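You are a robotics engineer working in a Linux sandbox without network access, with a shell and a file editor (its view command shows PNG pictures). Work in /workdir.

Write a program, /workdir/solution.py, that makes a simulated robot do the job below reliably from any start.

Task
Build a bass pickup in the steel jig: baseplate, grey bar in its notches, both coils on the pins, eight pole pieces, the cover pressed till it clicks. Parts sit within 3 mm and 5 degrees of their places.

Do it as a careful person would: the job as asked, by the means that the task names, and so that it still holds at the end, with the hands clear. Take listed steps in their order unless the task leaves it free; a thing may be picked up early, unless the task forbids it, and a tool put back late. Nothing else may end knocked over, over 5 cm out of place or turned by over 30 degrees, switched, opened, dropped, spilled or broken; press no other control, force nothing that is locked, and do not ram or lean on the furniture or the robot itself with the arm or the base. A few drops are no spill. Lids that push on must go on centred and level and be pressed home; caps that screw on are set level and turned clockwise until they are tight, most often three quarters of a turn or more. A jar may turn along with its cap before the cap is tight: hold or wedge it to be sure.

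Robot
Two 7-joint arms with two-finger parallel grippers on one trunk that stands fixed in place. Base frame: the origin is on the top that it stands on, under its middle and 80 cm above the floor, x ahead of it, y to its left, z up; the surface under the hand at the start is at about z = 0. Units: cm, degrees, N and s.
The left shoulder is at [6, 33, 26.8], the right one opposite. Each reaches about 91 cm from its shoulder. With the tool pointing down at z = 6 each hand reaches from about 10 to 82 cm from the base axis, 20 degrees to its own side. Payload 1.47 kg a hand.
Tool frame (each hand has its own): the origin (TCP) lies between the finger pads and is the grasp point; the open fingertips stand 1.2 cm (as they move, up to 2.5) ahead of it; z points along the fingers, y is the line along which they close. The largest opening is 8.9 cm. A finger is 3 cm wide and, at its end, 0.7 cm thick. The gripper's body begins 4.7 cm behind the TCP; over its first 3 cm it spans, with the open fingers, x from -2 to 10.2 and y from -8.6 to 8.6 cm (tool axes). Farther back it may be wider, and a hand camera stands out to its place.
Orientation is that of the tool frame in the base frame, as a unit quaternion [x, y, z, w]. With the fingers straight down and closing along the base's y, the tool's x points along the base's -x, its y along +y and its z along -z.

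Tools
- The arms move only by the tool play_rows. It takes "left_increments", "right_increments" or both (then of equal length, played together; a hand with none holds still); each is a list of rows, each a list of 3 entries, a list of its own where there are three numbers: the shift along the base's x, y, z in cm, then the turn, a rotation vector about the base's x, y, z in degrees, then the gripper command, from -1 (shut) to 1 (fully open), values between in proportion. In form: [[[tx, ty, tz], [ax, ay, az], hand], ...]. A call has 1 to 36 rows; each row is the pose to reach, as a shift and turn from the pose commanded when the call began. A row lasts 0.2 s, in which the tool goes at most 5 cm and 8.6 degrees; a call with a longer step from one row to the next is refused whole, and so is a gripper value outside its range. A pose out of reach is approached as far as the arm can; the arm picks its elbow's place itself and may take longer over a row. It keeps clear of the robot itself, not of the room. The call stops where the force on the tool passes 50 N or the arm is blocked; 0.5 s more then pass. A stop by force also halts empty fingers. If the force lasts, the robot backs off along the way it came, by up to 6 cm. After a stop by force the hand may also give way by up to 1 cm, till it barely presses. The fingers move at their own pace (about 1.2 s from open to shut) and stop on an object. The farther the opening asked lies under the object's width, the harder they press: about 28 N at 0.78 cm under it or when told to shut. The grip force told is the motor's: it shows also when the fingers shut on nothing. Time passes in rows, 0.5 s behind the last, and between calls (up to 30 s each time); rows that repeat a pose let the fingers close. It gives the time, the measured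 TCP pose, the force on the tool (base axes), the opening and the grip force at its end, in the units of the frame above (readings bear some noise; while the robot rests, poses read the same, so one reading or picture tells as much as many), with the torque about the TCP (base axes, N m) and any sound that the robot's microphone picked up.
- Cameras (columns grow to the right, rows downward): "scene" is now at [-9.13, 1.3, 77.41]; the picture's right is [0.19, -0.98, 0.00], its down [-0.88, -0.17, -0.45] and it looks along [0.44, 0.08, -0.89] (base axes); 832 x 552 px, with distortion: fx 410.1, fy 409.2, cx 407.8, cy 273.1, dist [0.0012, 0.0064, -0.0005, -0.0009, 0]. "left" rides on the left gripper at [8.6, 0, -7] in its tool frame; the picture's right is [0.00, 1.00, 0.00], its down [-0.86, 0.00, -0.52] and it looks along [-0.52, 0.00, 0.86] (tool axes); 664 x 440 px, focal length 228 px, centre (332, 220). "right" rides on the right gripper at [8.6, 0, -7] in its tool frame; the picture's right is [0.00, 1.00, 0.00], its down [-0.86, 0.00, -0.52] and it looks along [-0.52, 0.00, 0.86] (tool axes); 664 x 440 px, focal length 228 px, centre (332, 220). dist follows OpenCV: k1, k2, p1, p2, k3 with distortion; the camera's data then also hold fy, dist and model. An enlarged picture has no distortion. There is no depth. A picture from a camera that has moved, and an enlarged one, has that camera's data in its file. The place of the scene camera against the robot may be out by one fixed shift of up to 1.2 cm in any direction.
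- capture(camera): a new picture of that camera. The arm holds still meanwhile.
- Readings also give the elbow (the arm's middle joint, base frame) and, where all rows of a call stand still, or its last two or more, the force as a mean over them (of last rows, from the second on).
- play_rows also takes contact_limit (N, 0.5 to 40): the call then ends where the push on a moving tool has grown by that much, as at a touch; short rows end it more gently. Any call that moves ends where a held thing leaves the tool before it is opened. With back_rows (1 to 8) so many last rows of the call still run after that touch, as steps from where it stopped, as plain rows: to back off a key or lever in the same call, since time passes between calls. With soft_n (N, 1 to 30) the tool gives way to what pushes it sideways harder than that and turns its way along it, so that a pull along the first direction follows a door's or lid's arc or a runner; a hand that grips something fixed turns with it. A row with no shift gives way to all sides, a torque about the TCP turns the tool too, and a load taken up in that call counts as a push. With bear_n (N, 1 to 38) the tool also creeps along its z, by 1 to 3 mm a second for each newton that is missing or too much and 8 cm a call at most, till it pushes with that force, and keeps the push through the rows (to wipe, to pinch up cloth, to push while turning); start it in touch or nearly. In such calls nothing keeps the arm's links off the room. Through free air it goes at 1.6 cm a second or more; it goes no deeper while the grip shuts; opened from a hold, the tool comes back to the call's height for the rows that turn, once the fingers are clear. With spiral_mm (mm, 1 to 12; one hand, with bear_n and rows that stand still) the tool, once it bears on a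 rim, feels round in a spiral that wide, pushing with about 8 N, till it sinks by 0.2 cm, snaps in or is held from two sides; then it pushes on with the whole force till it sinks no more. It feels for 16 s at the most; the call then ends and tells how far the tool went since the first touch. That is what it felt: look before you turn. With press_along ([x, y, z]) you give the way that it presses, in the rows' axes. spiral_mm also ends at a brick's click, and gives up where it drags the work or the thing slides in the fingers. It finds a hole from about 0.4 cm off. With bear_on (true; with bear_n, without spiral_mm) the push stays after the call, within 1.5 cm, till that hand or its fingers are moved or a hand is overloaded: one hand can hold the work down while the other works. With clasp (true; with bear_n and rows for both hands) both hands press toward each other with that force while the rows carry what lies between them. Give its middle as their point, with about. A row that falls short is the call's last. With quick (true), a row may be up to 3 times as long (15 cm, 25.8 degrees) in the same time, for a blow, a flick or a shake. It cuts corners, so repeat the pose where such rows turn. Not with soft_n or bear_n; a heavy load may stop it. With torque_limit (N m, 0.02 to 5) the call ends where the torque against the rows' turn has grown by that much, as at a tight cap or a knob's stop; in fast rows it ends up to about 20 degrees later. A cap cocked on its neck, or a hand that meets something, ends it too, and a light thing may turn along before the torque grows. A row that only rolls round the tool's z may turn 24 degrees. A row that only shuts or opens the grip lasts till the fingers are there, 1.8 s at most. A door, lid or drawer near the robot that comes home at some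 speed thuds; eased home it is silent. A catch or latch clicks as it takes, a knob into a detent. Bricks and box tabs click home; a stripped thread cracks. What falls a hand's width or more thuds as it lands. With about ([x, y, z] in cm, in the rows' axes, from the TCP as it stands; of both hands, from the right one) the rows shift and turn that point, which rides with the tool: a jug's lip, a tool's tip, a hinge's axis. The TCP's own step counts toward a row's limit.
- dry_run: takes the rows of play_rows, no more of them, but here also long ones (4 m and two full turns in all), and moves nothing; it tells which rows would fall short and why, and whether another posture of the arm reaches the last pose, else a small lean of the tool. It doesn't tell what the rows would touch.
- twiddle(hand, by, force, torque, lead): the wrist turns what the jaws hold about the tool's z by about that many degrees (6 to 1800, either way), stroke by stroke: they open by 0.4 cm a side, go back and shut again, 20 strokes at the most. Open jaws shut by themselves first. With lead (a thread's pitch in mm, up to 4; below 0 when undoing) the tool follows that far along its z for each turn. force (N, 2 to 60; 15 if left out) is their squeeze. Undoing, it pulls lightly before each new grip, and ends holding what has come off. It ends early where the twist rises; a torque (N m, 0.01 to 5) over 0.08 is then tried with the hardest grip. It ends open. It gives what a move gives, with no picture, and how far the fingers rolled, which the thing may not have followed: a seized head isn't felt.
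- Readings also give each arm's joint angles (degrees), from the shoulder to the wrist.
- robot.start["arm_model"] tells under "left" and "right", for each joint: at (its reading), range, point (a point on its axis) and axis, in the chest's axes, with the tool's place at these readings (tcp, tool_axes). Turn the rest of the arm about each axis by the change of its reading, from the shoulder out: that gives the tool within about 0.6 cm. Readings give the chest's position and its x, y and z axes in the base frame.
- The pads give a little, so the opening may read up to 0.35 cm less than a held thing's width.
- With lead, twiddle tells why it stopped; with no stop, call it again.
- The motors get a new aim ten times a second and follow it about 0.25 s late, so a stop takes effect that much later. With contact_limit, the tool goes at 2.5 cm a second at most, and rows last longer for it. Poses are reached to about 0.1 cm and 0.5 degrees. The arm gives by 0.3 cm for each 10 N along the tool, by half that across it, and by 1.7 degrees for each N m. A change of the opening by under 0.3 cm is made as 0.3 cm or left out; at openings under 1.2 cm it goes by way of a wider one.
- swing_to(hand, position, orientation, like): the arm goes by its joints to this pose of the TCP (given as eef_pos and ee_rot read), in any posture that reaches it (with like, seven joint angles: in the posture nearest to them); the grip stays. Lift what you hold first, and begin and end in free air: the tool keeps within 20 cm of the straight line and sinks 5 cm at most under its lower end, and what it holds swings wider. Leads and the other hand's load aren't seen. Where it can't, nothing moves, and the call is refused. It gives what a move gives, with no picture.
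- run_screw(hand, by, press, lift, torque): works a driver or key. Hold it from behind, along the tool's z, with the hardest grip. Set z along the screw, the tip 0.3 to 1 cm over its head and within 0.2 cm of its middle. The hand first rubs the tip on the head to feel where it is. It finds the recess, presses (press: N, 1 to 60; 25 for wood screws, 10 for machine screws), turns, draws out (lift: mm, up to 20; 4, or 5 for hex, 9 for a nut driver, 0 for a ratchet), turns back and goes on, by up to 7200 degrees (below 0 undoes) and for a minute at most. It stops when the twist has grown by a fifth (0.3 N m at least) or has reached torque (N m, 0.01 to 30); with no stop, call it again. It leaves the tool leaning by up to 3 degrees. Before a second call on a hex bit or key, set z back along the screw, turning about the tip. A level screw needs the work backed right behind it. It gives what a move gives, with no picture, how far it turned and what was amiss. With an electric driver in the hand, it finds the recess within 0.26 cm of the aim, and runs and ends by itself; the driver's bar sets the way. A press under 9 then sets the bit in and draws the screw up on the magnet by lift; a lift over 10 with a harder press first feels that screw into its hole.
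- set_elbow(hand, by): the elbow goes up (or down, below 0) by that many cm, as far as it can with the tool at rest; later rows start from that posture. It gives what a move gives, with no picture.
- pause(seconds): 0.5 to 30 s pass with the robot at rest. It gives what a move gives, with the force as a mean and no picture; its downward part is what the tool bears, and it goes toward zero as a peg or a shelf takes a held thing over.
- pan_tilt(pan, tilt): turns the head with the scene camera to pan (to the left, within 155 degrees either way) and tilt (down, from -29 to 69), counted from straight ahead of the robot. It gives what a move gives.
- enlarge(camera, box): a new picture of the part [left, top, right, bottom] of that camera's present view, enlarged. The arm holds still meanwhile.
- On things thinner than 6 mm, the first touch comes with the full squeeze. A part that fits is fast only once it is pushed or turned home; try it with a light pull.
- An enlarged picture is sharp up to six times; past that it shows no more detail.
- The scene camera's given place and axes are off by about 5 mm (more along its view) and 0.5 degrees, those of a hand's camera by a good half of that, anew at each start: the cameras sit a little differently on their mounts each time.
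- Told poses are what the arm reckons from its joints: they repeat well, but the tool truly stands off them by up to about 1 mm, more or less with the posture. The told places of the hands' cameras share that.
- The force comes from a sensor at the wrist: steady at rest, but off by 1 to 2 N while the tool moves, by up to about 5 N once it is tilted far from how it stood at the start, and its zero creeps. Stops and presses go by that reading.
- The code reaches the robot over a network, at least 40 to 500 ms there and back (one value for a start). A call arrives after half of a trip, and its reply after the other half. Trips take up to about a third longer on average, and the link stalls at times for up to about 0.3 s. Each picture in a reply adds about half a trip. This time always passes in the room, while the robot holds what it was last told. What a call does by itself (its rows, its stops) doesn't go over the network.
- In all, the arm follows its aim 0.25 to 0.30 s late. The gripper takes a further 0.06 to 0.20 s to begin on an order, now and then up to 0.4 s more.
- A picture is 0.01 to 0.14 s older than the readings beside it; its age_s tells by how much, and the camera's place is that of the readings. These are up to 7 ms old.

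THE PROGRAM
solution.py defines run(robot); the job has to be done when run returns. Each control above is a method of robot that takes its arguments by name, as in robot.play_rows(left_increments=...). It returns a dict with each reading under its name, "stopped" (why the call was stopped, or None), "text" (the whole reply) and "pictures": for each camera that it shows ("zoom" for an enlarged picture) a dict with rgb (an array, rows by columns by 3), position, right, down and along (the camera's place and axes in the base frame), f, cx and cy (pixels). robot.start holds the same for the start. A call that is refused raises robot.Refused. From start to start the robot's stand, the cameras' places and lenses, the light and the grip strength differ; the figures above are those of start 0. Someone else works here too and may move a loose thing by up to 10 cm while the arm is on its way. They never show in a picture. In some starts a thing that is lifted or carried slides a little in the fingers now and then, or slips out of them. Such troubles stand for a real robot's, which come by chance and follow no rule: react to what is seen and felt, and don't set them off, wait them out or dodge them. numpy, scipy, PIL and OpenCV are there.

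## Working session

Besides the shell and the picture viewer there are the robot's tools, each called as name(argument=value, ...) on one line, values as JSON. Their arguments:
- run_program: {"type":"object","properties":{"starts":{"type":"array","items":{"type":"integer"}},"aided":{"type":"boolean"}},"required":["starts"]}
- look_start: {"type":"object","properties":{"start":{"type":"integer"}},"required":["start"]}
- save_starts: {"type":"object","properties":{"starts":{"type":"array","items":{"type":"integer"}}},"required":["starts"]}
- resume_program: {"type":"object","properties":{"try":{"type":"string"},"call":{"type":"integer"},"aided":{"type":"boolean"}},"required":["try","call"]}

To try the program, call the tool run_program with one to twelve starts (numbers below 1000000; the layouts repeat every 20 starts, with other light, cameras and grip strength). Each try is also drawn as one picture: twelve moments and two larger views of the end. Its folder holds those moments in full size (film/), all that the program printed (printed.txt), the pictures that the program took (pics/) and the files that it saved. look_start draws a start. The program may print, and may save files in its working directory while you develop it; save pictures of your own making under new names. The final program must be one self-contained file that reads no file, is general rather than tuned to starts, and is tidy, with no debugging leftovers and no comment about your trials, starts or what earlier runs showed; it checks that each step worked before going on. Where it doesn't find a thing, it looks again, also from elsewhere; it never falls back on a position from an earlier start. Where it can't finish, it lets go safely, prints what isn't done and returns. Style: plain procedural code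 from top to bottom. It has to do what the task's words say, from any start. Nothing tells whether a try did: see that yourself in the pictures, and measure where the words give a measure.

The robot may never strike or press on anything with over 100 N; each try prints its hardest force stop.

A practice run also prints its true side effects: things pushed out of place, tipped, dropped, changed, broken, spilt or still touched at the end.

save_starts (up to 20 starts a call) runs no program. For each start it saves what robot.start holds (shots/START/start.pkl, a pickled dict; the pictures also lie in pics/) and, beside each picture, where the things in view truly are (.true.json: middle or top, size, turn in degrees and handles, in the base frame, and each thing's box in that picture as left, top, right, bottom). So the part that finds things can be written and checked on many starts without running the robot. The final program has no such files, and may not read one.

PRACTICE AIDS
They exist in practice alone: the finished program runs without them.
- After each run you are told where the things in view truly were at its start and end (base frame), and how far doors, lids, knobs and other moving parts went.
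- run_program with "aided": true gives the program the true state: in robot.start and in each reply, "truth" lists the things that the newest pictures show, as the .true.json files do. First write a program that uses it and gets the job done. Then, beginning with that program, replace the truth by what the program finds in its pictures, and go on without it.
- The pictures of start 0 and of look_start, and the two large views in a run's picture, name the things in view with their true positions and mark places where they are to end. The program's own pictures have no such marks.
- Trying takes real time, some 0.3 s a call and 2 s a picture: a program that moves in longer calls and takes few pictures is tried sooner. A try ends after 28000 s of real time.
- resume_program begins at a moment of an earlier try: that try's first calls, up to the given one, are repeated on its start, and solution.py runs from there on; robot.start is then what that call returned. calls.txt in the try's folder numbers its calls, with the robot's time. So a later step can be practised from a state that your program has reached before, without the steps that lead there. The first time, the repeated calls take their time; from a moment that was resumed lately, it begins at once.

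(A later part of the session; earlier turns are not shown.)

```bash
cd /workdir && ls && wc -l src/*.py && cat src/a_head.py src/b_shapes.py src/c_vision.py
```

```text
aided1.py
aided2.py
ba.py
dims.py
dv.py
final.py
kin.py
lib0.py
lib1.py
lib2.py
mk.sh
mkres.py
mont.py
pics
pm.py
pm2.py
runs
sh.py
shots
solution.py
src
src_old1
start0
t1.py
t10.py
t11.py
t12.py
t13.py
t14.py
t15.py
t16.py
t17.py
t18.py
t2.py
t3.py
t4.py
t5.py
t6.py
t7.py
t8.py
t9.py
tl.py
v
   69 src/a_head.py
  106 src/b_shapes.py
  218 src/c_vision.py
  134 src/d_arm.py
  195 src/e_find.py
  271 src/f_job.py
    1 src/y_cfg.py
   18 src/y_drop.py
   13 src/y_res.py
   79 src/z_dev.py
 1104 total
"""Build a bass pickup in the steel jig, with the left arm and its hand camera.

Lengths are cm and angles degrees. A pose is a 4x4 matrix. A part's own frame has
its origin in the middle of its underside, x along its length and z up.
"""
from itertools import product
from types import SimpleNamespace

import cv2
import numpy as np
from scipy.optimize import least_squares
from scipy.spatial.distance import cdist
from scipy.spatial.transform import Rotation


# ---------------------------------------------------------------- poses

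def pose_of(position=(0, 0, 0), turn=(0, 0, 0)):
    pose = np.eye(4)
    pose[:3, :3] = Rotation.from_rotvec(turn, degrees=True).as_matrix()
    pose[:3, 3] = position
    return pose


def level(position, yaw):
    return pose_of(position, (0, 0, yaw))


def moved(pose, x=0.0, y=0.0, z=0.0):
    return pose_of((x, y, z)) @ pose


def at_height(pose, z):
    return moved(pose, z=z - pose[2, 3])


def place_points(pose, points):
    return np.asarray(points, float) @ pose[:3, :3].T + pose[:3, 3]


def yaw_of(pose):
    return np.degrees(np.arctan2(pose[1, 0], pose[0, 0]))


def flat(pose):
    return level(pose[:3, 3], yaw_of(pose))


def tilt_of(pose):
    return np.degrees(np.arccos(min(1.0, abs(pose[2, 2]))))


def difference(goal, start):
    """The shift and the rotation vector that lead from start to goal."""
    turn = Rotation.from_matrix(goal[:3, :3] @ start[:3, :3].T).as_rotvec(degrees=True)
    return goal[:3, 3] - start[:3, 3], turn


def apart(a, b):
    return np.linalg.norm(a[:2, 3] - b[:2, 3])


def unit(vectors):
    return vectors / np.maximum(np.linalg.norm(vectors, axis=-1, keepdims=True), 1e-9)


inverse = np.linalg.inv


# ---------------------------------------------------------------- what the parts look like
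# An edge is a row of: point, direction, and the normals of the two faces that meet in it.

def line(start, end, face, other_face, spacing=0.2):
    start, end = np.array(start, float), np.array(end, float)
    count = max(2, int(np.linalg.norm(end - start) / spacing + 0.57))
    points = start + np.outer((np.arange(count) + 0.5) / count, end - start)
    return np.hstack([points, np.tile([*unit(end - start), *face, *other_face], (count, 1))])


def rim(length, width, radius, z, up=1, at=(0, 0), hole=False, spacing=0.2):
    """The edge round a level face shaped as a rounded rectangle, or round a hole in one."""
    a, b = length / 2 - radius, width / 2 - radius
    flat, rows = (0, 0, up), []
    corners = [(a, b), (-a, b), (-a, -b), (a, -b), (a, b)]
    for k in range(4):
        if radius > 0:
            count = max(3, round(radius * np.pi / 2 / spacing))
            for angle in (k + (np.arange(count) + 0.5) / count) * np.pi / 2:
                c, s = np.cos(angle), np.sin(angle)
                rows.append([corners[k][0] + radius * c, corners[k][1] + radius * s, z, -s, c, 0, *flat, c, s, 0])
        if corners[k] != corners[k + 1]:
            out = np.round([np.cos((k + 1) * np.pi / 2), np.sin((k + 1) * np.pi / 2), 0])
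            rows.extend(line((*corners[k], z) + radius * out, (*corners[k + 1], z) + radius * out, flat, out, spacing))
    rows = np.array(rows)
    rows[:, :2] += at
    rows[:, 9:] *= -1 if hole else 1
    return rows


def circle(diameter, z, **how):
    return rim(diameter, diameter, diameter / 2, z, **how)


def block(size, at=(0, 0, 0)):
    """A solid box standing on `at`, as its pose and half size."""
    return pose_of(np.add(at, (0, 0, size[2] / 2))), np.array(size) / 2


def shape(name, size, edges, solids=(), rounds=(), outline=None):
    """`solids` are boxes that hide edges; `rounds` are cylinders (frame, radius, foot, top), whose sides
    show as edges; `outline` is what the part is searched by, if not by its edges."""
    return dict(name=name, size=np.array(size), edges=np.vstack(edges), solids=list(solids), rounds=list(rounds),
                outline=np.vstack(edges) if outline is None else outline)


def placed(pose, edges):
    return np.hstack([place_points(pose, edges[:, :3]), (edges[:, 3:].reshape(-1, 3, 3) @ pose[:3, :3].T).reshape(-1, 9)])


def plate_shape():
    edges, solids = [rim(10.22, 5.58, 0, 0.4), rim(10.22, 5.58, 0, 0, up=-1)], [block((10.1, 5.5, 0.37))]
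    outline = np.array([(3.72, -2.455), (4.81, -2.455), (4.81, 2.455), (3.72, 2.455),
                        (3.72, 0.667), (4.27, 0.667), (4.27, -0.667), (3.72, -0.667), (3.72, -2.455)])
    for end in (-1, 1):
        for a, b in zip(end * outline, end * outline[1:]):
            out = (*(unit(b - a)[::-1] * (1, -1)), 0)
            edges += [line((*a, 0.97), (*b, 0.97), (0, 0, 1), out), line((*a, 0.4), (*b, 0.4), out, out)]
        solids.append(block((0.5, 1.5, 0.95), (end * 4.54, 0, 0)))
        for side in (-1, 1):
            pin = (end * 4.26, side * ROW)
            edges += [circle(0.2, 1.81, at=pin), circle(0.37, 1.71, at=pin)]
            solids += [block((1.05, 1.75, 0.95), (end * 4.265, side * 1.56, 0)), block((0.24, 0.24, 1.78), (*pin, 0))]
    return shape("baseplate", (10.2, 5.6, 1.8), edges, solids)


def pole_shape(lowest):
    """A pole piece as seen from `lowest` up."""
    edges = [circle(0.79, 2.2, spacing=0.08), circle(0.94, 2.1, spacing=0.08)]
    edges += [circle(0.94, 0.1, up=-1, spacing=0.08)] if lowest < 0.2 else []
    return shape("pole piece", (0.95, 0.95, 2.2), edges, [block((0.64, 0.64, 2.15))], [(np.eye(4), 0.47, lowest, 2.05)])


def joined(things):
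    """One shape for several parts, each given with its place."""
    edges = [placed(place, part["edges"]) for part, place in things]
    return shape("stack", things[0][0]["size"], edges, [box for thing in things for box in solids_of(*thing)])


def solids_of(part, pose):
    return [(pose @ place, half) for place, half in part["solids"]]


ROW, HOLES = 1.25, (-2.85, -0.95, 0.95, 2.85)
JIG = shape("jig", (14, 8.4, 2.2),
            [rim(13.94, 8.35, 0, 2.19), rim(10.37, 5.8, 0.05, 2.17, hole=True), rim(10.3, 5.7, 0, 1.87, up=0, hole=True)],
            [block((13.8, 8.2, 1.8)), *(block((13.8, 1.15, 2.14), (0, y, 0)) for y in (-3.52, 3.52)),
             *(block((1.65, 8.2, 2.14), (x, 0, 0)) for x in (-6.07, 6.07))])
PLATE = plate_shape()
BAR = shape("bar", (8.4, 1.24, 0.57), [rim(8.41, 1.24, 0, 0.57), rim(8.41, 1.24, 0, 0, up=-1)], [block((8.3, 1.1, 0.54))])
COIL = shape("coil", (9.6, 2.4, 1.27),
             [rim(9.66, 2.42, 1.21, 1.27), rim(9.66, 2.42, 1.21, 0.04, up=-1),
              *(circle(1.015, 1.27, at=(x, 0), hole=True) for x in HOLES),
              *(circle(0.41, 1.27, at=(x, 0), hole=True) for x in (-4.26, 4.26))],
             [block((8.0, 2.36, 1.23)), block((9.2, 1.4, 1.23))])
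COVER = shape("cover", (10.2, 5.6, 2.2),
              [rim(10.24, 5.57, 0.41, 2.18), rim(10.24, 5.57, 0.41, 0, up=-1),
               *(circle(1.1, 2.18, at=(x, y), hole=True) for x in HOLES for y in (-ROW, ROW))],
              [block((9.9, 5.3, 2.14))])
POLE, WHOLE_POLE = pole_shape(0.9), pole_shape(0.15)
STOOD_UP = pose_of((1.1, 0, 0.475), (0, -90, 0))    # a pole piece's own frame in that of a fallen one
POLE_ENDS = np.vstack([placed(STOOD_UP, circle(0.93, z, up=0, spacing=0.05)) for z in (0.08, 2.12)])
FALLEN_POLE = shape("fallen pole piece", (2.2, 0.95, 0.95), [POLE_ENDS[POLE_ENDS[:, 2] > 0.6]],
                    solids_of(POLE, STOOD_UP), [(STOOD_UP, 0.47, 0.15, 2.05)], rim(2.2, 0.95, 0.2, 0.7, spacing=0.08))


# ---------------------------------------------------------------- pictures

def make_view(picture, mount=np.eye(4), screens=()):
    """A picture with its camera's pose, its colour gradients and the boxes that block its sight."""
    camera = pose_of(picture["position"])
    axes = np.array([picture[k] for k in ("right", "down", "along")], float).T
    camera[:3, :3] = Rotation.from_matrix(axes).as_matrix()
    rgb = np.asarray(picture["rgb"], np.float32)
    smooth = cv2.GaussianBlur(20 * np.sqrt(rgb + 8), (0, 0), 0.9)
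    slope = [cv2.Scharr(smooth, -1, *d, scale=1 / 32) for d in ((1, 0), (0, 1))]
    grain = np.percentile(np.linalg.norm(slope[0][::3, ::3], axis=-1), 30)
    return dict(rgb=rgb, slope=slope, faint=1.5 + 3 * grain, told=camera, camera=camera @ mount, f=picture["f"],
                centre=np.array([picture["cx"], picture["cy"]]) - 0.5, screens=list(screens))


def project(view, points):
    local = place_points(inverse(view["camera"]), points)
    return view["centre"] + view["f"] * local[..., :2] / np.maximum(local[..., 2:], 1e-3)


def sample(image, pixels):
    pixels = np.clip(pixels, -1e4, 1e4).astype(np.float32)
    if pixels.ndim == 2:
        return sample(image, pixels[None])[0]
    return cv2.remap(image, pixels, None, cv2.INTER_LINEAR)


def in_sight(view, points, screens=()):
    """Which points lie in the picture with no box between them and the camera."""
    pixels, eye = project(view, points), view["camera"][:3, 3]
    seen = np.all((pixels > 3) & (pixels < np.array(view["rgb"].shape[1::-1]) - 4), axis=-1)
    for pose, half in [*view["screens"], *screens]:
        back = inverse(pose)
        start = place_points(back, points)
        ray = place_points(back, eye) - start
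        ray[np.abs(ray) < 1e-9] = 1e-9
        low, high = (-half - start) / ray, (half - start) / ray
        enter, leave = np.minimum(low, high).max(-1), np.maximum(low, high).min(-1)
        seen &= ~(leave - np.maximum(enter, 0) > 0.004) | (enter > 1)
    return seen


def visible_edges(part, pose, view, screens=()):
    """The edge points of a part that a view shows, in the part's frame, and their directions."""
    eye = place_points(inverse(pose), view["camera"][:3, 3])
    rows = [part["edges"]]
    for frame, radius, foot, top in part["rounds"]:
        toward = place_points(inverse(frame), eye)
        spread = np.arccos(min(1.0, radius / np.linalg.norm(toward[:2])))
        for angle in np.arctan2(toward[1], toward[0]) + np.array([-spread, spread]):
            side = (radius * np.cos(angle), radius * np.sin(angle))
            rows.append(placed(frame, line((*side, foot), (*side, top), unit(toward), (0, 0, 0), 0.1)))
    rows = np.vstack(rows)
    sight = unit(eye - rows[:, :3])
    rows = rows[np.maximum((sight * rows[:, 6:9]).sum(1), (sight * rows[:, 9:]).sum(1)) > 0.03]
    rows = rows[in_sight(view, place_points(pose, rows[:, :3]), [*solids_of(part, pose), *screens])]
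    return rows[:, :3], rows[:, 3:6]


def edge_peaks(part, pose, view, reach, screens=()):
    """Look across each expected edge, `reach` cm either way, for steps in colour."""
    points, directions = visible_edges(part, pose, view, screens)
    if len(points) < 6:
        return None
    pixels = project(view, place_points(pose, points))
    along = unit(project(view, place_points(pose, points + 0.01 * directions)) - pixels)
    normals = along[:, ::-1] * (1, -1)
    scale = view["f"] / np.linalg.norm(pose[:3, 3] - view["camera"][:3, 3])
    steps = np.arange(-np.ceil(reach * scale) - 3, np.ceil(reach * scale) + 4)
    spots = pixels[:, None] + steps[:, None] * normals[:, None]
    right, down = (sum(sample(image, spots + k * along[:, None]) for k in (-1.5, 0, 1.5)) / 3 for image in view["slope"])
    across, beside = (np.linalg.norm(right * v[:, 0, None, None] + down * v[:, 1, None, None], axis=-1)
                      for v in (normals, along))
    before, here, after = across[:, :-2], across[:, 1:-1], across[:, 2:]
    peak = (here > before) & (here >= after)
    clear = np.maximum(here - 1.5 * beside[:, 1:-1], 0)
    offsets = steps[1:-1] + 0.5 * (before - after) / np.where(peak, before - 2 * here + after, -1e9)
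    return dict(points=points, directions=directions, normals=normals, view=view, scale=scale,
                weights=peak * clear / (clear + view["faint"]), marks=(pixels * normals).sum(1)[:, None] + offsets)


def edge_positions(peaks, pose):
    return (project(peaks["view"], place_points(pose, peaks["points"])) * peaks["normals"]).sum(1)


def edge_matches(peaks, pose, blur):
    """For each edge point: how many pixels off its best step lies, and how much that counts."""
    gaps = peaks["marks"] - edge_positions(peaks, pose)[:, None]
    weights = peaks["weights"] * np.exp(-0.5 * (gaps / max(blur * peaks["scale"], 1.0)) ** 2)
    best = np.arange(len(gaps)), weights.argmax(1)
    return gaps[best], weights[best]


def fit(part, guess, views, slack, reach=0.15, screens=()):
    """Pull a pose onto the edges in the views. `slack` is how far it may be off along and about
    its own axes. Returns the pose and the share of the expected edges that is there."""
    def posed(change):
        return guess @ pose_of(change[:3], change[3:])

    change = np.zeros(6)
    for share in (1, 0.5, 0.2):
        found = [edge_peaks(part, posed(change), view, reach * share * 1.5, screens) for view in views]
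        found = [peaks for peaks in found if peaks]
        if not found:
            return guess, 0.0
        for blur in reach * share * np.array([0.7, 0.6, 0.5, 0.4, 0.3]):
            matrix, vector = np.diag(1 / np.square(slack)), -change / np.square(slack)
            for peaks in found:
                gaps, weights = edge_matches(peaks, posed(change), blur)
                now = edge_positions(peaks, posed(change))
                slopes = np.array([edge_positions(peaks, posed(change + d)) - now for d in 1e-3 * np.eye(6)]) / 1e-3
                weights = weights / (1 + (blur * peaks["scale"]) ** 2) / 4
                matrix += (slopes * weights) @ slopes.T
                vector += slopes @ (weights * gaps)
            change += np.linalg.solve(matrix, vector)
    support = np.concatenate([edge_matches(peaks, posed(change), 0.025)[1] for peaks in found])
    return posed(change), np.minimum(support / 0.5, 1).mean()


def weakest_side(part, pose, views):
    """The share of the expected edges that is there on whichever of a part's four sides shows least."""
    sides = {}
    for peaks in filter(None, (edge_peaks(part, pose, view, 0.1) for view in views)):
        for point, direction, weight in zip(peaks["points"], peaks["directions"], edge_matches(peaks, pose, 0.04)[1]):
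            axis = int(abs(direction[0]) > abs(direction[1]))
            sides.setdefault((axis, point[axis] > 0), []).append(min(weight / 0.5, 1))
    return min(np.mean(side) for side in sides.values()) if len(sides) == 4 else 0.0


def edge_maps(view, ground, grain):
    """How clearly a view shows an edge at each point of the level grids in `ground`, for twelve directions."""
    shrink = max(0.5, 0.4 * grain * view["f"] / np.linalg.norm(view["camera"][:3, 3] - ground.mean((0, 1, 2))))
    image = cv2.GaussianBlur(20 * np.sqrt(view["rgb"] + 8), (0, 0), shrink)
    maps = np.zeros((12, *ground.shape[:3]), np.uint8)
    for layer, points in enumerate(ground):
        drawn = sample(image, project(view, points))
        right, ahead = (cv2.Scharr(drawn, -1, *d, scale=1 / 32) for d in ((1, 0), (0, 1)))
        xx, xy, yy = (np.einsum("ijk,ijk->ij", *pair) for pair in ((right, right), (right, ahead), (ahead, ahead)))
        strength, direction = np.sqrt(xx + yy), 0.5 * np.arctan2(2 * xy, xx - yy)
        strength = 60 * strength / (strength + np.float32(3 * view["faint"]))
        seen = in_sight(view, points[::4, ::4]).astype(np.uint8)
        seen = cv2.resize(seen, strength.shape, interpolation=cv2.INTER_NEAREST) > 0
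        for kind in range(12):
            answer = strength * np.square(np.square(np.square(np.cos(direction - np.float32(kind * np.pi / 12)))))
            maps[kind, layer] = np.where(seen, cv2.GaussianBlur(cv2.dilate(answer, np.ones((2, 2))), (3, 3), 0), 9)
    return maps


def search(part, views, centre, radius, turns, rise=0.0, count=4):
    """The poses where a part's outline matches the views best: within `radius` of `centre`,
    up to `rise` above it, and turned as one of `turns`."""
    eye = np.mean([view["camera"][:3, 3] for view in views], axis=0)
    grain = np.clip(np.linalg.norm(eye - centre) / views[0]["f"], min(0.08, part["size"][0] / 25), 0.2)
    grain = max(grain, radius / 120, 0.15 * (len(turns) > 200))
    spacing = grain * np.array([1, 1, 2])
    outlines = []
    for turn in turns:
        edges = placed(turn, part["outline"])
        sight = unit(eye - centre - edges[:, :3])
        edges = edges[(np.maximum((sight * edges[:, 6:9]).sum(1), (sight * edges[:, 9:]).sum(1)) > 0) & (np.abs(edges[:, 5]) < 0.7)]
        outlines.append(edges[np.linspace(0, len(edges) - 1, min(len(edges), 90)).astype(int)])
    points = np.vstack(outlines)[:, :3]
    low, high = points.min(0), points.max(0)
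    low = high - np.ceil((high - low) / spacing) * spacing
    size = (np.array([2 * radius, 2 * radius, rise]) / spacing).astype(int) + 1
    first = np.subtract(centre, (radius, radius, 0))
    extent = size + np.round((high - low) / spacing).astype(int)
    extent[:2] = extent[:2].max()
    ground = first + low + spacing * np.stack(np.indices(extent[::-1])[::-1], axis=-1)
    maps = sum(edge_maps(view, ground, grain) for view in views)
    best, which = np.zeros(size[::-1], np.float32), np.zeros(size[::-1], int)
    for n, edges in enumerate(outlines):
        kinds = np.round(np.degrees(np.arctan2(edges[:, 4], edges[:, 3])) / 15 + 6).astype(int) % 12
        total = np.zeros(size[::-1], np.uint16)
        for (i, j, k), kind in zip(np.round((edges[:, :3] - low) / spacing).astype(int), kinds):
            total += maps[kind, k:k + size[2], j:j + size[1], i:i + size[0]]
        score = total / np.float32(len(edges))
        which[score > best] = n
        best = np.maximum(best, score)
    poses, near = [], int(min(radius / 3, 0.7) / grain) + 1
    for _ in range(count):
        k, j, i = np.unravel_index(best.argmax(), best.shape)
        poses.append(moved(turns[which[k, j, i]], *(first + spacing * (i - 0.5, j - 0.5, k))))
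        best[max(0, k - near):k + near + 1, max(0, j - near):j + near + 1, max(0, i - near):i + near + 1] = 0
    return poses


def turned(yaws, tilts=((0, 0),)):
    """Poses at the origin for all these yaws and tilts (about the part's length and width)."""
    return [level((0, 0, 0), yaw) @ pose_of(turn=(*tilt, 0)) for yaw in yaws for tilt in tilts]


def calibrate(part, views, poses, height):
    """The camera's true seat on its mount and the part's pose, from the part's apparent pose in views
    from several sides and the height at which it is known to stand. The arm may be a little off in each."""
    def unpack(values):
        return pose_of(values[:3], values[3:6]), flat(poses[0]) @ pose_of(values[6:9], values[9:12])

    def errors(values):
        mount, pose = unpack(values)
        terms = [values[:3] / 0.25, values[3:6] / 0.3, values[9:11] / 0.1, values[12:] / 0.03, [(pose[2, 3] - height) / 0.002]]
        for view, shift, (peaks, marks, weights) in zip(views, values[12:].reshape(-1, 3), matched):
            view["camera"] = moved(view["told"], *shift) @ mount
            terms.append(weights * (edge_positions(peaks, pose) - marks))
        return np.concatenate(terms)

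    values = np.zeros(12 + 3 * len(views))
    for blur in (0.03, 0.05, 0.025):
        matched = []
        for view, pose in zip(views, poses if not values.any() else [unpack(values)[1]] * len(views)):
            peaks = edge_peaks(part, pose, view, 0.1)
            gaps, weights = edge_matches(peaks, pose, blur)
            matched.append((peaks, edge_positions(peaks, pose) + gaps, np.sqrt(weights) / 6))
        values = least_squares(errors, values, x_scale="jac").x
        errors(values)
    return unpack(values)
```

```bash
cd /workdir && cat src/d_arm.py src/e_find.py
```

```text
# ---------------------------------------------------------------- the arm

class Slipped(Exception):
    """The held part has left the fingers."""


class Stuck(Exception):
    """The job can't go on."""


DOWN = pose_of(turn=(0, 180, 0))
SHOULDER = pose_of((6, 33, 26.8))
NEAREST, FARTHEST = 20.5, 68
WIDE_OPEN = 8.9
# The arm's usual posture, and a folded one for places closer than NEAREST to the shoulder.
POSTURES = {False: dict(like=[30, -10, -10, 140, 0, 50, -70], yaw=90),
            True: dict(like=[87, -26, -72, 135, 150, -56, -56], yaw=-90)}


def fingertip(width):
    """How far the fingertips stand ahead of the TCP at this opening."""
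    return np.sqrt(5.75 ** 2 - (width / 2 - 0.8) ** 2) - 3.23


def finger_boxes(tool, width):
    tip = fingertip(width)
    boxes = [block((5, 18, 8), (0.4, 0, -12.6))]
    for side in (-1, 1):
        boxes += [block((3.2, 0.85, 5), (0, side * (width / 2 + 0.41), tip - 4.95)),
                  block((3.2, 2.6, 6), (0, side * (width / 2 + 1.4), tip - 7.4))]
    return [(tool @ pose, half) for pose, half in boxes]


def hand_pose(reading, hand):
    turn = Rotation.from_quat(reading[hand + "_ee_rot"]).as_rotvec(degrees=True)
    return pose_of(reading[hand + "_eef_pos"], turn)


def command(cell, control, **arguments):
    """Call the robot, keep its readings, and notice a part that has slipped out."""
    reply = getattr(cell.robot, control)(**arguments)
    if "left_eef_pos" in reply:
        cell.tool, cell.width = hand_pose(reply, "left"), reply["left_gripper_width"]
    cell.clicked |= any("heard" in line and ("snap" in line or "click" in line) for line in reply["text"].splitlines())
    if cell.held and ("left the tool" in (reply.get("stopped") or "") or cell.width < cell.gripped - 0.5):
        cell.held = None
        raise Slipped
    return reply


def path_through(start, goals, step):
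    path = []
    for goal in goals:
        shift, turn = difference(goal, start)
        count = int(max(np.linalg.norm(shift) / step, np.linalg.norm(turn) / 8)) + 1
        for share in np.arange(1, count + 1) / count:
            path.append(pose_of(start[:3, 3] + share * shift, share * turn))
            path[-1][:3, :3] = path[-1][:3, :3] @ start[:3, :3]
        start = goal
    return path


def rows_of(path, start, opening):
    return [[*(v.tolist() for v in difference(pose, start)), 2 * opening / WIDE_OPEN - 1] for pose in path]


def move(cell, *goals, step=4.5, **feel):
    """Take the hand through the goals in straight lines. Returns False if it was stopped."""
    start, path = cell.tool, path_through(cell.tool, goals, step)
    for first in range(0, len(path), 36):
        stretch = path[first:first + 36]
        if command(cell, "play_rows", left_increments=rows_of(stretch, start, cell.opening), **feel)["stopped"]:
            return False
        start = stretch[-1]
    return True


def set_fingers(cell, opening):
    cell.opening = max(0.0, opening)
    command(cell, "play_rows", left_increments=rows_of([cell.tool] * 3, cell.tool, cell.opening))


def let_go(cell):
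    """Open the fingers a little and rise clear of the work."""
    cell.held = None
    set_fingers(cell, min(WIDE_OPEN, max(cell.width, cell.opening) + 0.9))
    move(cell, at_height(cell.tool, max(cell.tool[2, 3] + 1, cell.bench + 10)))


def swing(cell, place, folded):
    posture = POSTURES[folded]
    turn = Rotation.from_matrix((level(place, posture["yaw"]) @ DOWN)[:3, :3])
    command(cell, "swing_to", hand="left", position=[float(v) for v in place],
            orientation=turn.as_quat().tolist(), like=posture["like"])
    cell.folded = folded


def facing(pose, folded=False):
    """The same pose of a part, turned end for end if that suits the wrist better."""
    suits = (yaw_of(pose) - POSTURES[folded]["yaw"] + 45) % 360 < 180
    return pose if suits else pose @ level((0, 0, 0), 180)


def travel(cell, goal, opening, folded=False):
    """Take the empty hand to a goal above the work, changing the arm's posture if need be."""
    cell.opening = opening
    if folded != cell.folded:
        place = (34, 28, 19)
        travel(cell, level(place, POSTURES[cell.folded]["yaw"]) @ DOWN, opening, cell.folded)
        swing(cell, place, folded)
    height = max(cell.tool[2, 3], goal[2, 3])
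    if not move(cell, at_height(cell.tool, height), at_height(goal, height), goal):
        raise Stuck("the arm was stopped on its way")


def zoom_box(view, points):
    """The smallest part of a picture, of the same shape, that holds these points."""
    pixels, size = project(view, points), np.array(view["rgb"].shape[1::-1])
    half = size / 2 * np.clip((np.ptp(pixels, axis=0) / size).max(), 1 / 6, 1)
    middle = np.clip((pixels.min(0) + pixels.max(0)) / 2, half, size - half)
    return [int(v) for v in (*(middle - half), *(middle + half))]


def corners_of(pose, size):
    return place_points(pose, np.array(list(product((-0.5, 0.5), (-0.5, 0.5), (0, 1)))) * size)


def photograph(cell, pose, size):
    """A view from the hand camera, enlarged round a box of this size that stands at `pose`."""
    box = zoom_box({**cell.lens, "camera": cell.tool @ cell.seat}, corners_of(pose, size))
    picture = command(cell, "enlarge", camera="left", box=box)["pictures"]["zoom"]
    return make_view(picture, cell.mount, finger_boxes(cell.tool, cell.width))


# ---------------------------------------------------------------- finding things

LEVEL_SLACK = (0.3, 0.3, 0.5, 0.2, 0.2, 3)
RESTING_SLACK = (0.3, 0.3, 0.01, 0.05, 0.05, 3)
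# How far a dropped part may lean on something, about its length and about its width.
LEANS = {"baseplate": (24, 30), "bar": (0, 30), "coil": (24, 30), "cover": (24, 30),
         "pole piece": (0, 0), "fallen pole piece": (0, 36)}


def best_fit(part, guesses, views, slack, reach, screens=()):
    return max((fit(part, guess, views, slack, reach, screens) for guess in guesses), key=lambda found: found[1])


def colour_at(views, pose, points):
    return np.median([sample(view["rgb"], project(view, place_points(pose, points))) for view in views], axis=(0, 1))


def overlook(cell, centre, radius):
    """Views of what lies within `radius` of `centre`, from three places above it."""
    views, height = [], max(centre[2, 3], cell.bench) + 8 + 0.9 * radius
    for shift in ((-2, 0), (2, -5), (6, 0)):
        outward = centre[:2, 3] + shift - SHOULDER[:2, 3]
        place = SHOULDER[:2, 3] + unit(outward) * np.clip(np.linalg.norm(outward), NEAREST + 2, FARTHEST - 8)
        travel(cell, level((*place, height), 90) @ DOWN, WIDE_OPEN)
        views.append(photograph(cell, level(centre[:3, 3], 0), (2 * radius, 2 * radius, 2.2)))
    return views


def spot_jig(cell):
    """Roughly where the jig stands, as seen from the head."""
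    for pan in (0, 25, -25):
        centre = np.array((30 * np.cos(np.radians(pan)), 30 * np.sin(np.radians(pan)) + 4, 1.5))
        command(cell, "pan_tilt", pan=pan, tilt=63)
        whole = make_view(command(cell, "capture", camera="scene")["pictures"]["scene"])
        box = zoom_box(whole, corners_of(pose_of(centre), (30, 50, 3)))
        views = [make_view(command(cell, "enlarge", camera="scene", box=box)["pictures"]["zoom"])]
        pose, support = best_fit(JIG, search(JIG, views, centre, 18, turned(range(0, 180, 3))), views, LEVEL_SLACK, 0.4)
        if support > 0.6:
            return facing(flat(pose))
    raise Stuck("the jig is not in sight")


def measure_jig(cell, rough):
    """See the jig from all sides and feel its height; that also calibrates the hand camera."""
    views, poses = [], []
    for height, turn, side in ((17, 0, 0), (9.5, -90, 0), (10, 0, -7), (10, 0, 7), (9.5, 90, 0), (9.5, 180, 0), (13, 90, 0)):
        radius = 1.5 if views else 4
        travel(cell, rough @ level((0, side, height), turn) @ DOWN, WIDE_OPEN)
        view = photograph(cell, moved(rough, z=1), JIG["size"] + (radius, radius, -1))
        guesses = search(JIG, [view], rough[:3, 3], radius, turned(yaw_of(rough) + np.array([-2, 0, 2])))
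        pose, support = best_fit(JIG, guesses, [view], (0.3, 0.3, 0.4, 0.7, 0.7, 1), 0.3)
        if support > 0.6:
            views.append(view)
            poses.append(pose)
            rough = level(np.mean([pose[:3, 3] for pose in poses], axis=0), yaw_of(pose))
    if len(views) < 5:
        raise Stuck("the jig can't be measured")
    on_rim = moved(rough, z=2.2 + fingertip(6.6)) @ DOWN
    travel(cell, moved(on_rim, z=1.5), 6.6)
    if move(cell, moved(on_rim, z=-1.5), step=0.1, contact_limit=2.5):
        raise Stuck("the jig can't be felt where it is seen")
    cell.bench = cell.tool[2, 3] - fingertip(cell.width) - 2.21
    move(cell, at_height(cell.tool, cell.bench + 10))
    cell.mount, pose = calibrate(JIG, views, poses, cell.bench)
    cell.jig = flat(pose)
    cell.plate = moved(cell.jig, z=1.86)
    cell.grey = colour_at(views, pose, [(x, y, 2.2) for x in (-6, 6) for y in (-3, 0, 3)])


def follow_jig(cell):
    """Find the jig again after it has been moved."""
    views = overlook(cell, cell.jig, 14)
    guesses = search(JIG, views, cell.jig[:3, 3], 12, turned(yaw_of(cell.jig) + np.arange(-30, 31, 3)))
    jig, support = best_fit(JIG, guesses, views, RESTING_SLACK, 0.3)
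    if support < 0.55:
        raise Stuck("the jig is gone")
    cell.jig, cell.plate = flat(jig), flat(jig) @ inverse(cell.jig) @ cell.plate


def built_things(cell):
    return [(JIG, cell.jig), *((step.part, cell.plate @ step.place) for step in cell.done)]


def built_solids(cell):
    return [box for thing in built_things(cell) for box in solids_of(*thing)]


def middle_of(part, pose):
    return solids_of(part, pose)[0][0][:3, 3]


def is_taken(cell, part, pose):
    """Whether a part at this pose would be one that is known already, or lie inside one."""
    middle, things = middle_of(part, pose), [*cell.loose, *cell.others, *built_things(cell)]
    return any(other is part and np.linalg.norm(middle - middle_of(other, place)) < 0.8
               for other, place in [*things, *cell.mistaken]) or \
        any(np.all(np.abs(place_points(inverse(box), middle)) < half + (0.2, 0.2, 0.05))
            for thing in things for box, half in solids_of(*thing))


def is_genuine(cell, part, pose, views):
    """Tell steel from wood and holes by its colour, and the cover from a finished pickup by its empty holes."""
    if part is COVER and apart(pose, cell.jig) > 4:
        holes, face = (colour_at(views, pose, [(x, y, 2.2) for x in HOLES for y in rows]).sum()
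                       for rows in ((-ROW, ROW), (-2.3, 0, 2.3)))
        return holes < 1.3 * face
    top = np.array(list(product((-0.25, 0, 0.25), (-0.2, 0, 0.2), [1]))) * part["size"]
    red, _, blue = colour_at(views, pose, top) / cell.grey
    if part is POLE or part is FALLEN_POLE:
        return red < 1.2 * blue and blue > 0.9
    return part is not BAR or red < 1.11 * blue


def leaning_slack(part):
    return (0.3, 0.3, 0.4, *(0.1 + np.array(LEANS[part["name"]]) / 5), 3)


def sightings(cell, part, views, centre, radius, rise, leaning=False):
    """Poses where the views suggest a part that isn't known yet, each with how well it shows, the best first."""
    roll, pitch = LEANS[part["name"]] if leaning else (0, 0)
    yaws = [90] if part is POLE else range(0, 180, 10 if part is FALLEN_POLE else 5 if leaning else 4)
    turns = turned(yaws, list(product(range(-roll, roll + 1, 12), range(-pitch, pitch + 1, 6))))
    found = []
    for guess in search(part, views, centre, radius, turns, rise, 40 if part is POLE else 10):
        if not is_taken(cell, part, guess):
            pose, support = fit(part, guess, views, leaning_slack(part) if leaning else LEVEL_SLACK, 0.25, built_solids(cell))
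            found.append((pose, support, weakest_side(part, pose, views)))
    return sorted(found, key=lambda one: -one[1] - one[2])


def settled(cell, pose):
    """A pose with the little tilt and height taken out that a part lying flat on the bench can't have."""
    pose = flat(pose) if tilt_of(pose) < 1.5 else pose
    return at_height(flat(pose), cell.bench) if abs(pose[2, 3] - cell.bench) < 0.25 and tilt_of(pose) < 8 else pose


def take_stock(cell):
    """Find the parts on both sides of the jig. Where the flat ones lie, there will be room later."""
    for end in (-19, 19):
        centre = cell.jig @ pose_of((end, 0, 0))
        views = overlook(cell, centre, 14)
        for part in (COVER, PLATE, COIL, BAR, POLE):
            for pose, support, weakest in sightings(cell, part, views, centre[:3, 3], 14, 0.3 if part is POLE else 0.9):
                if support > 0.65 and weakest > 0.4 and not is_taken(cell, part, pose):
                    if not is_genuine(cell, part, pose, views):
                        cell.others += [(part, pose)] if part is COVER else []
                    elif part is not POLE or abs(pose[2, 3] - cell.bench) < 0.33:
                        cell.loose.append((part, settled(cell, pose)))
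    cell.spots = [at_height(flat(pose), cell.bench) for part, pose in cell.loose if part is PLATE or part is COIL]


def confirm(cell, part, guess):
    """Look at a sighting from close by. Returns the part's pose, or None if it is no such part."""
    views = overlook(cell, guess, part["size"][0] / 2 + 1)
    guesses = search(part, views, guess[:3, 3] - (0, 0, 0.6), 1, [at_height(moved(guess, *-guess[:3, 3]), 0)], 1.2, 3)
    pose, support = best_fit(part, [guess, *guesses], views, leaning_slack(part), 0.2, built_solids(cell))
    if support > 0.62 and weakest_side(part, pose, views) > 0.3 and not is_taken(cell, part, pose):
        return settled(cell, pose)
    cell.mistaken.append((part, guess))
    return None


def search_area(cell, kinds, area, just_dropped):
    """Look for a part that isn't on the list in one area, at any height, and list it. Returns whether there is one."""
    area = at_height(area, cell.bench)
    views = overlook(cell, area, 11)
    for leaning, radius in ((False, 11), (True, 7))[:1 + just_dropped]:
        found = [(part, *one) for part in kinds
                 for one in sightings(cell, part, views, area[:3, 3] - (0, 0, 1.7), radius, 7, leaning)]
        for part, pose, support, weakest in sorted(found, key=lambda one: -one[2] - one[3]):
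            if support > 0.5 and weakest > 0.15 and not is_taken(cell, part, pose) and is_genuine(cell, part, pose, views):
                pose = confirm(cell, part, pose)
                if pose is not None:
                    cell.loose.append((part, pose))
                    return True
    return False


def choose_part(cell, kind, needed, lost_at):
    """Take a loose part of a kind off the list: a missing one if it can be found, else the nearest to the jig."""
    kinds = [POLE, FALLEN_POLE] if kind is POLE else [kind]
    listed = [k for k, (part, _) in enumerate(cell.loose) if any(part is one for one in kinds)]
    if not listed or (len(listed) < needed and lost_at is not None):
        near = cell.jig if lost_at is None else lost_at
        areas = sorted((moved(cell.jig, x, y) for x in (0, 18, -14) for y in (0, -20, 20, -38, 38)),
                       key=lambda area: apart(area, near))
        for area in [near, *areas, moved(near, 3, 3)]:
            if search_area(cell, kinds, area, apart(area, near) < 8):
                return cell.loose.pop()
        cell.mistaken = []
    if not listed:
        raise Stuck(f"no {kind['name']} can be found")
    return cell.loose.pop(min(listed, key=lambda k: apart(cell.loose[k][1], cell.jig)))
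```

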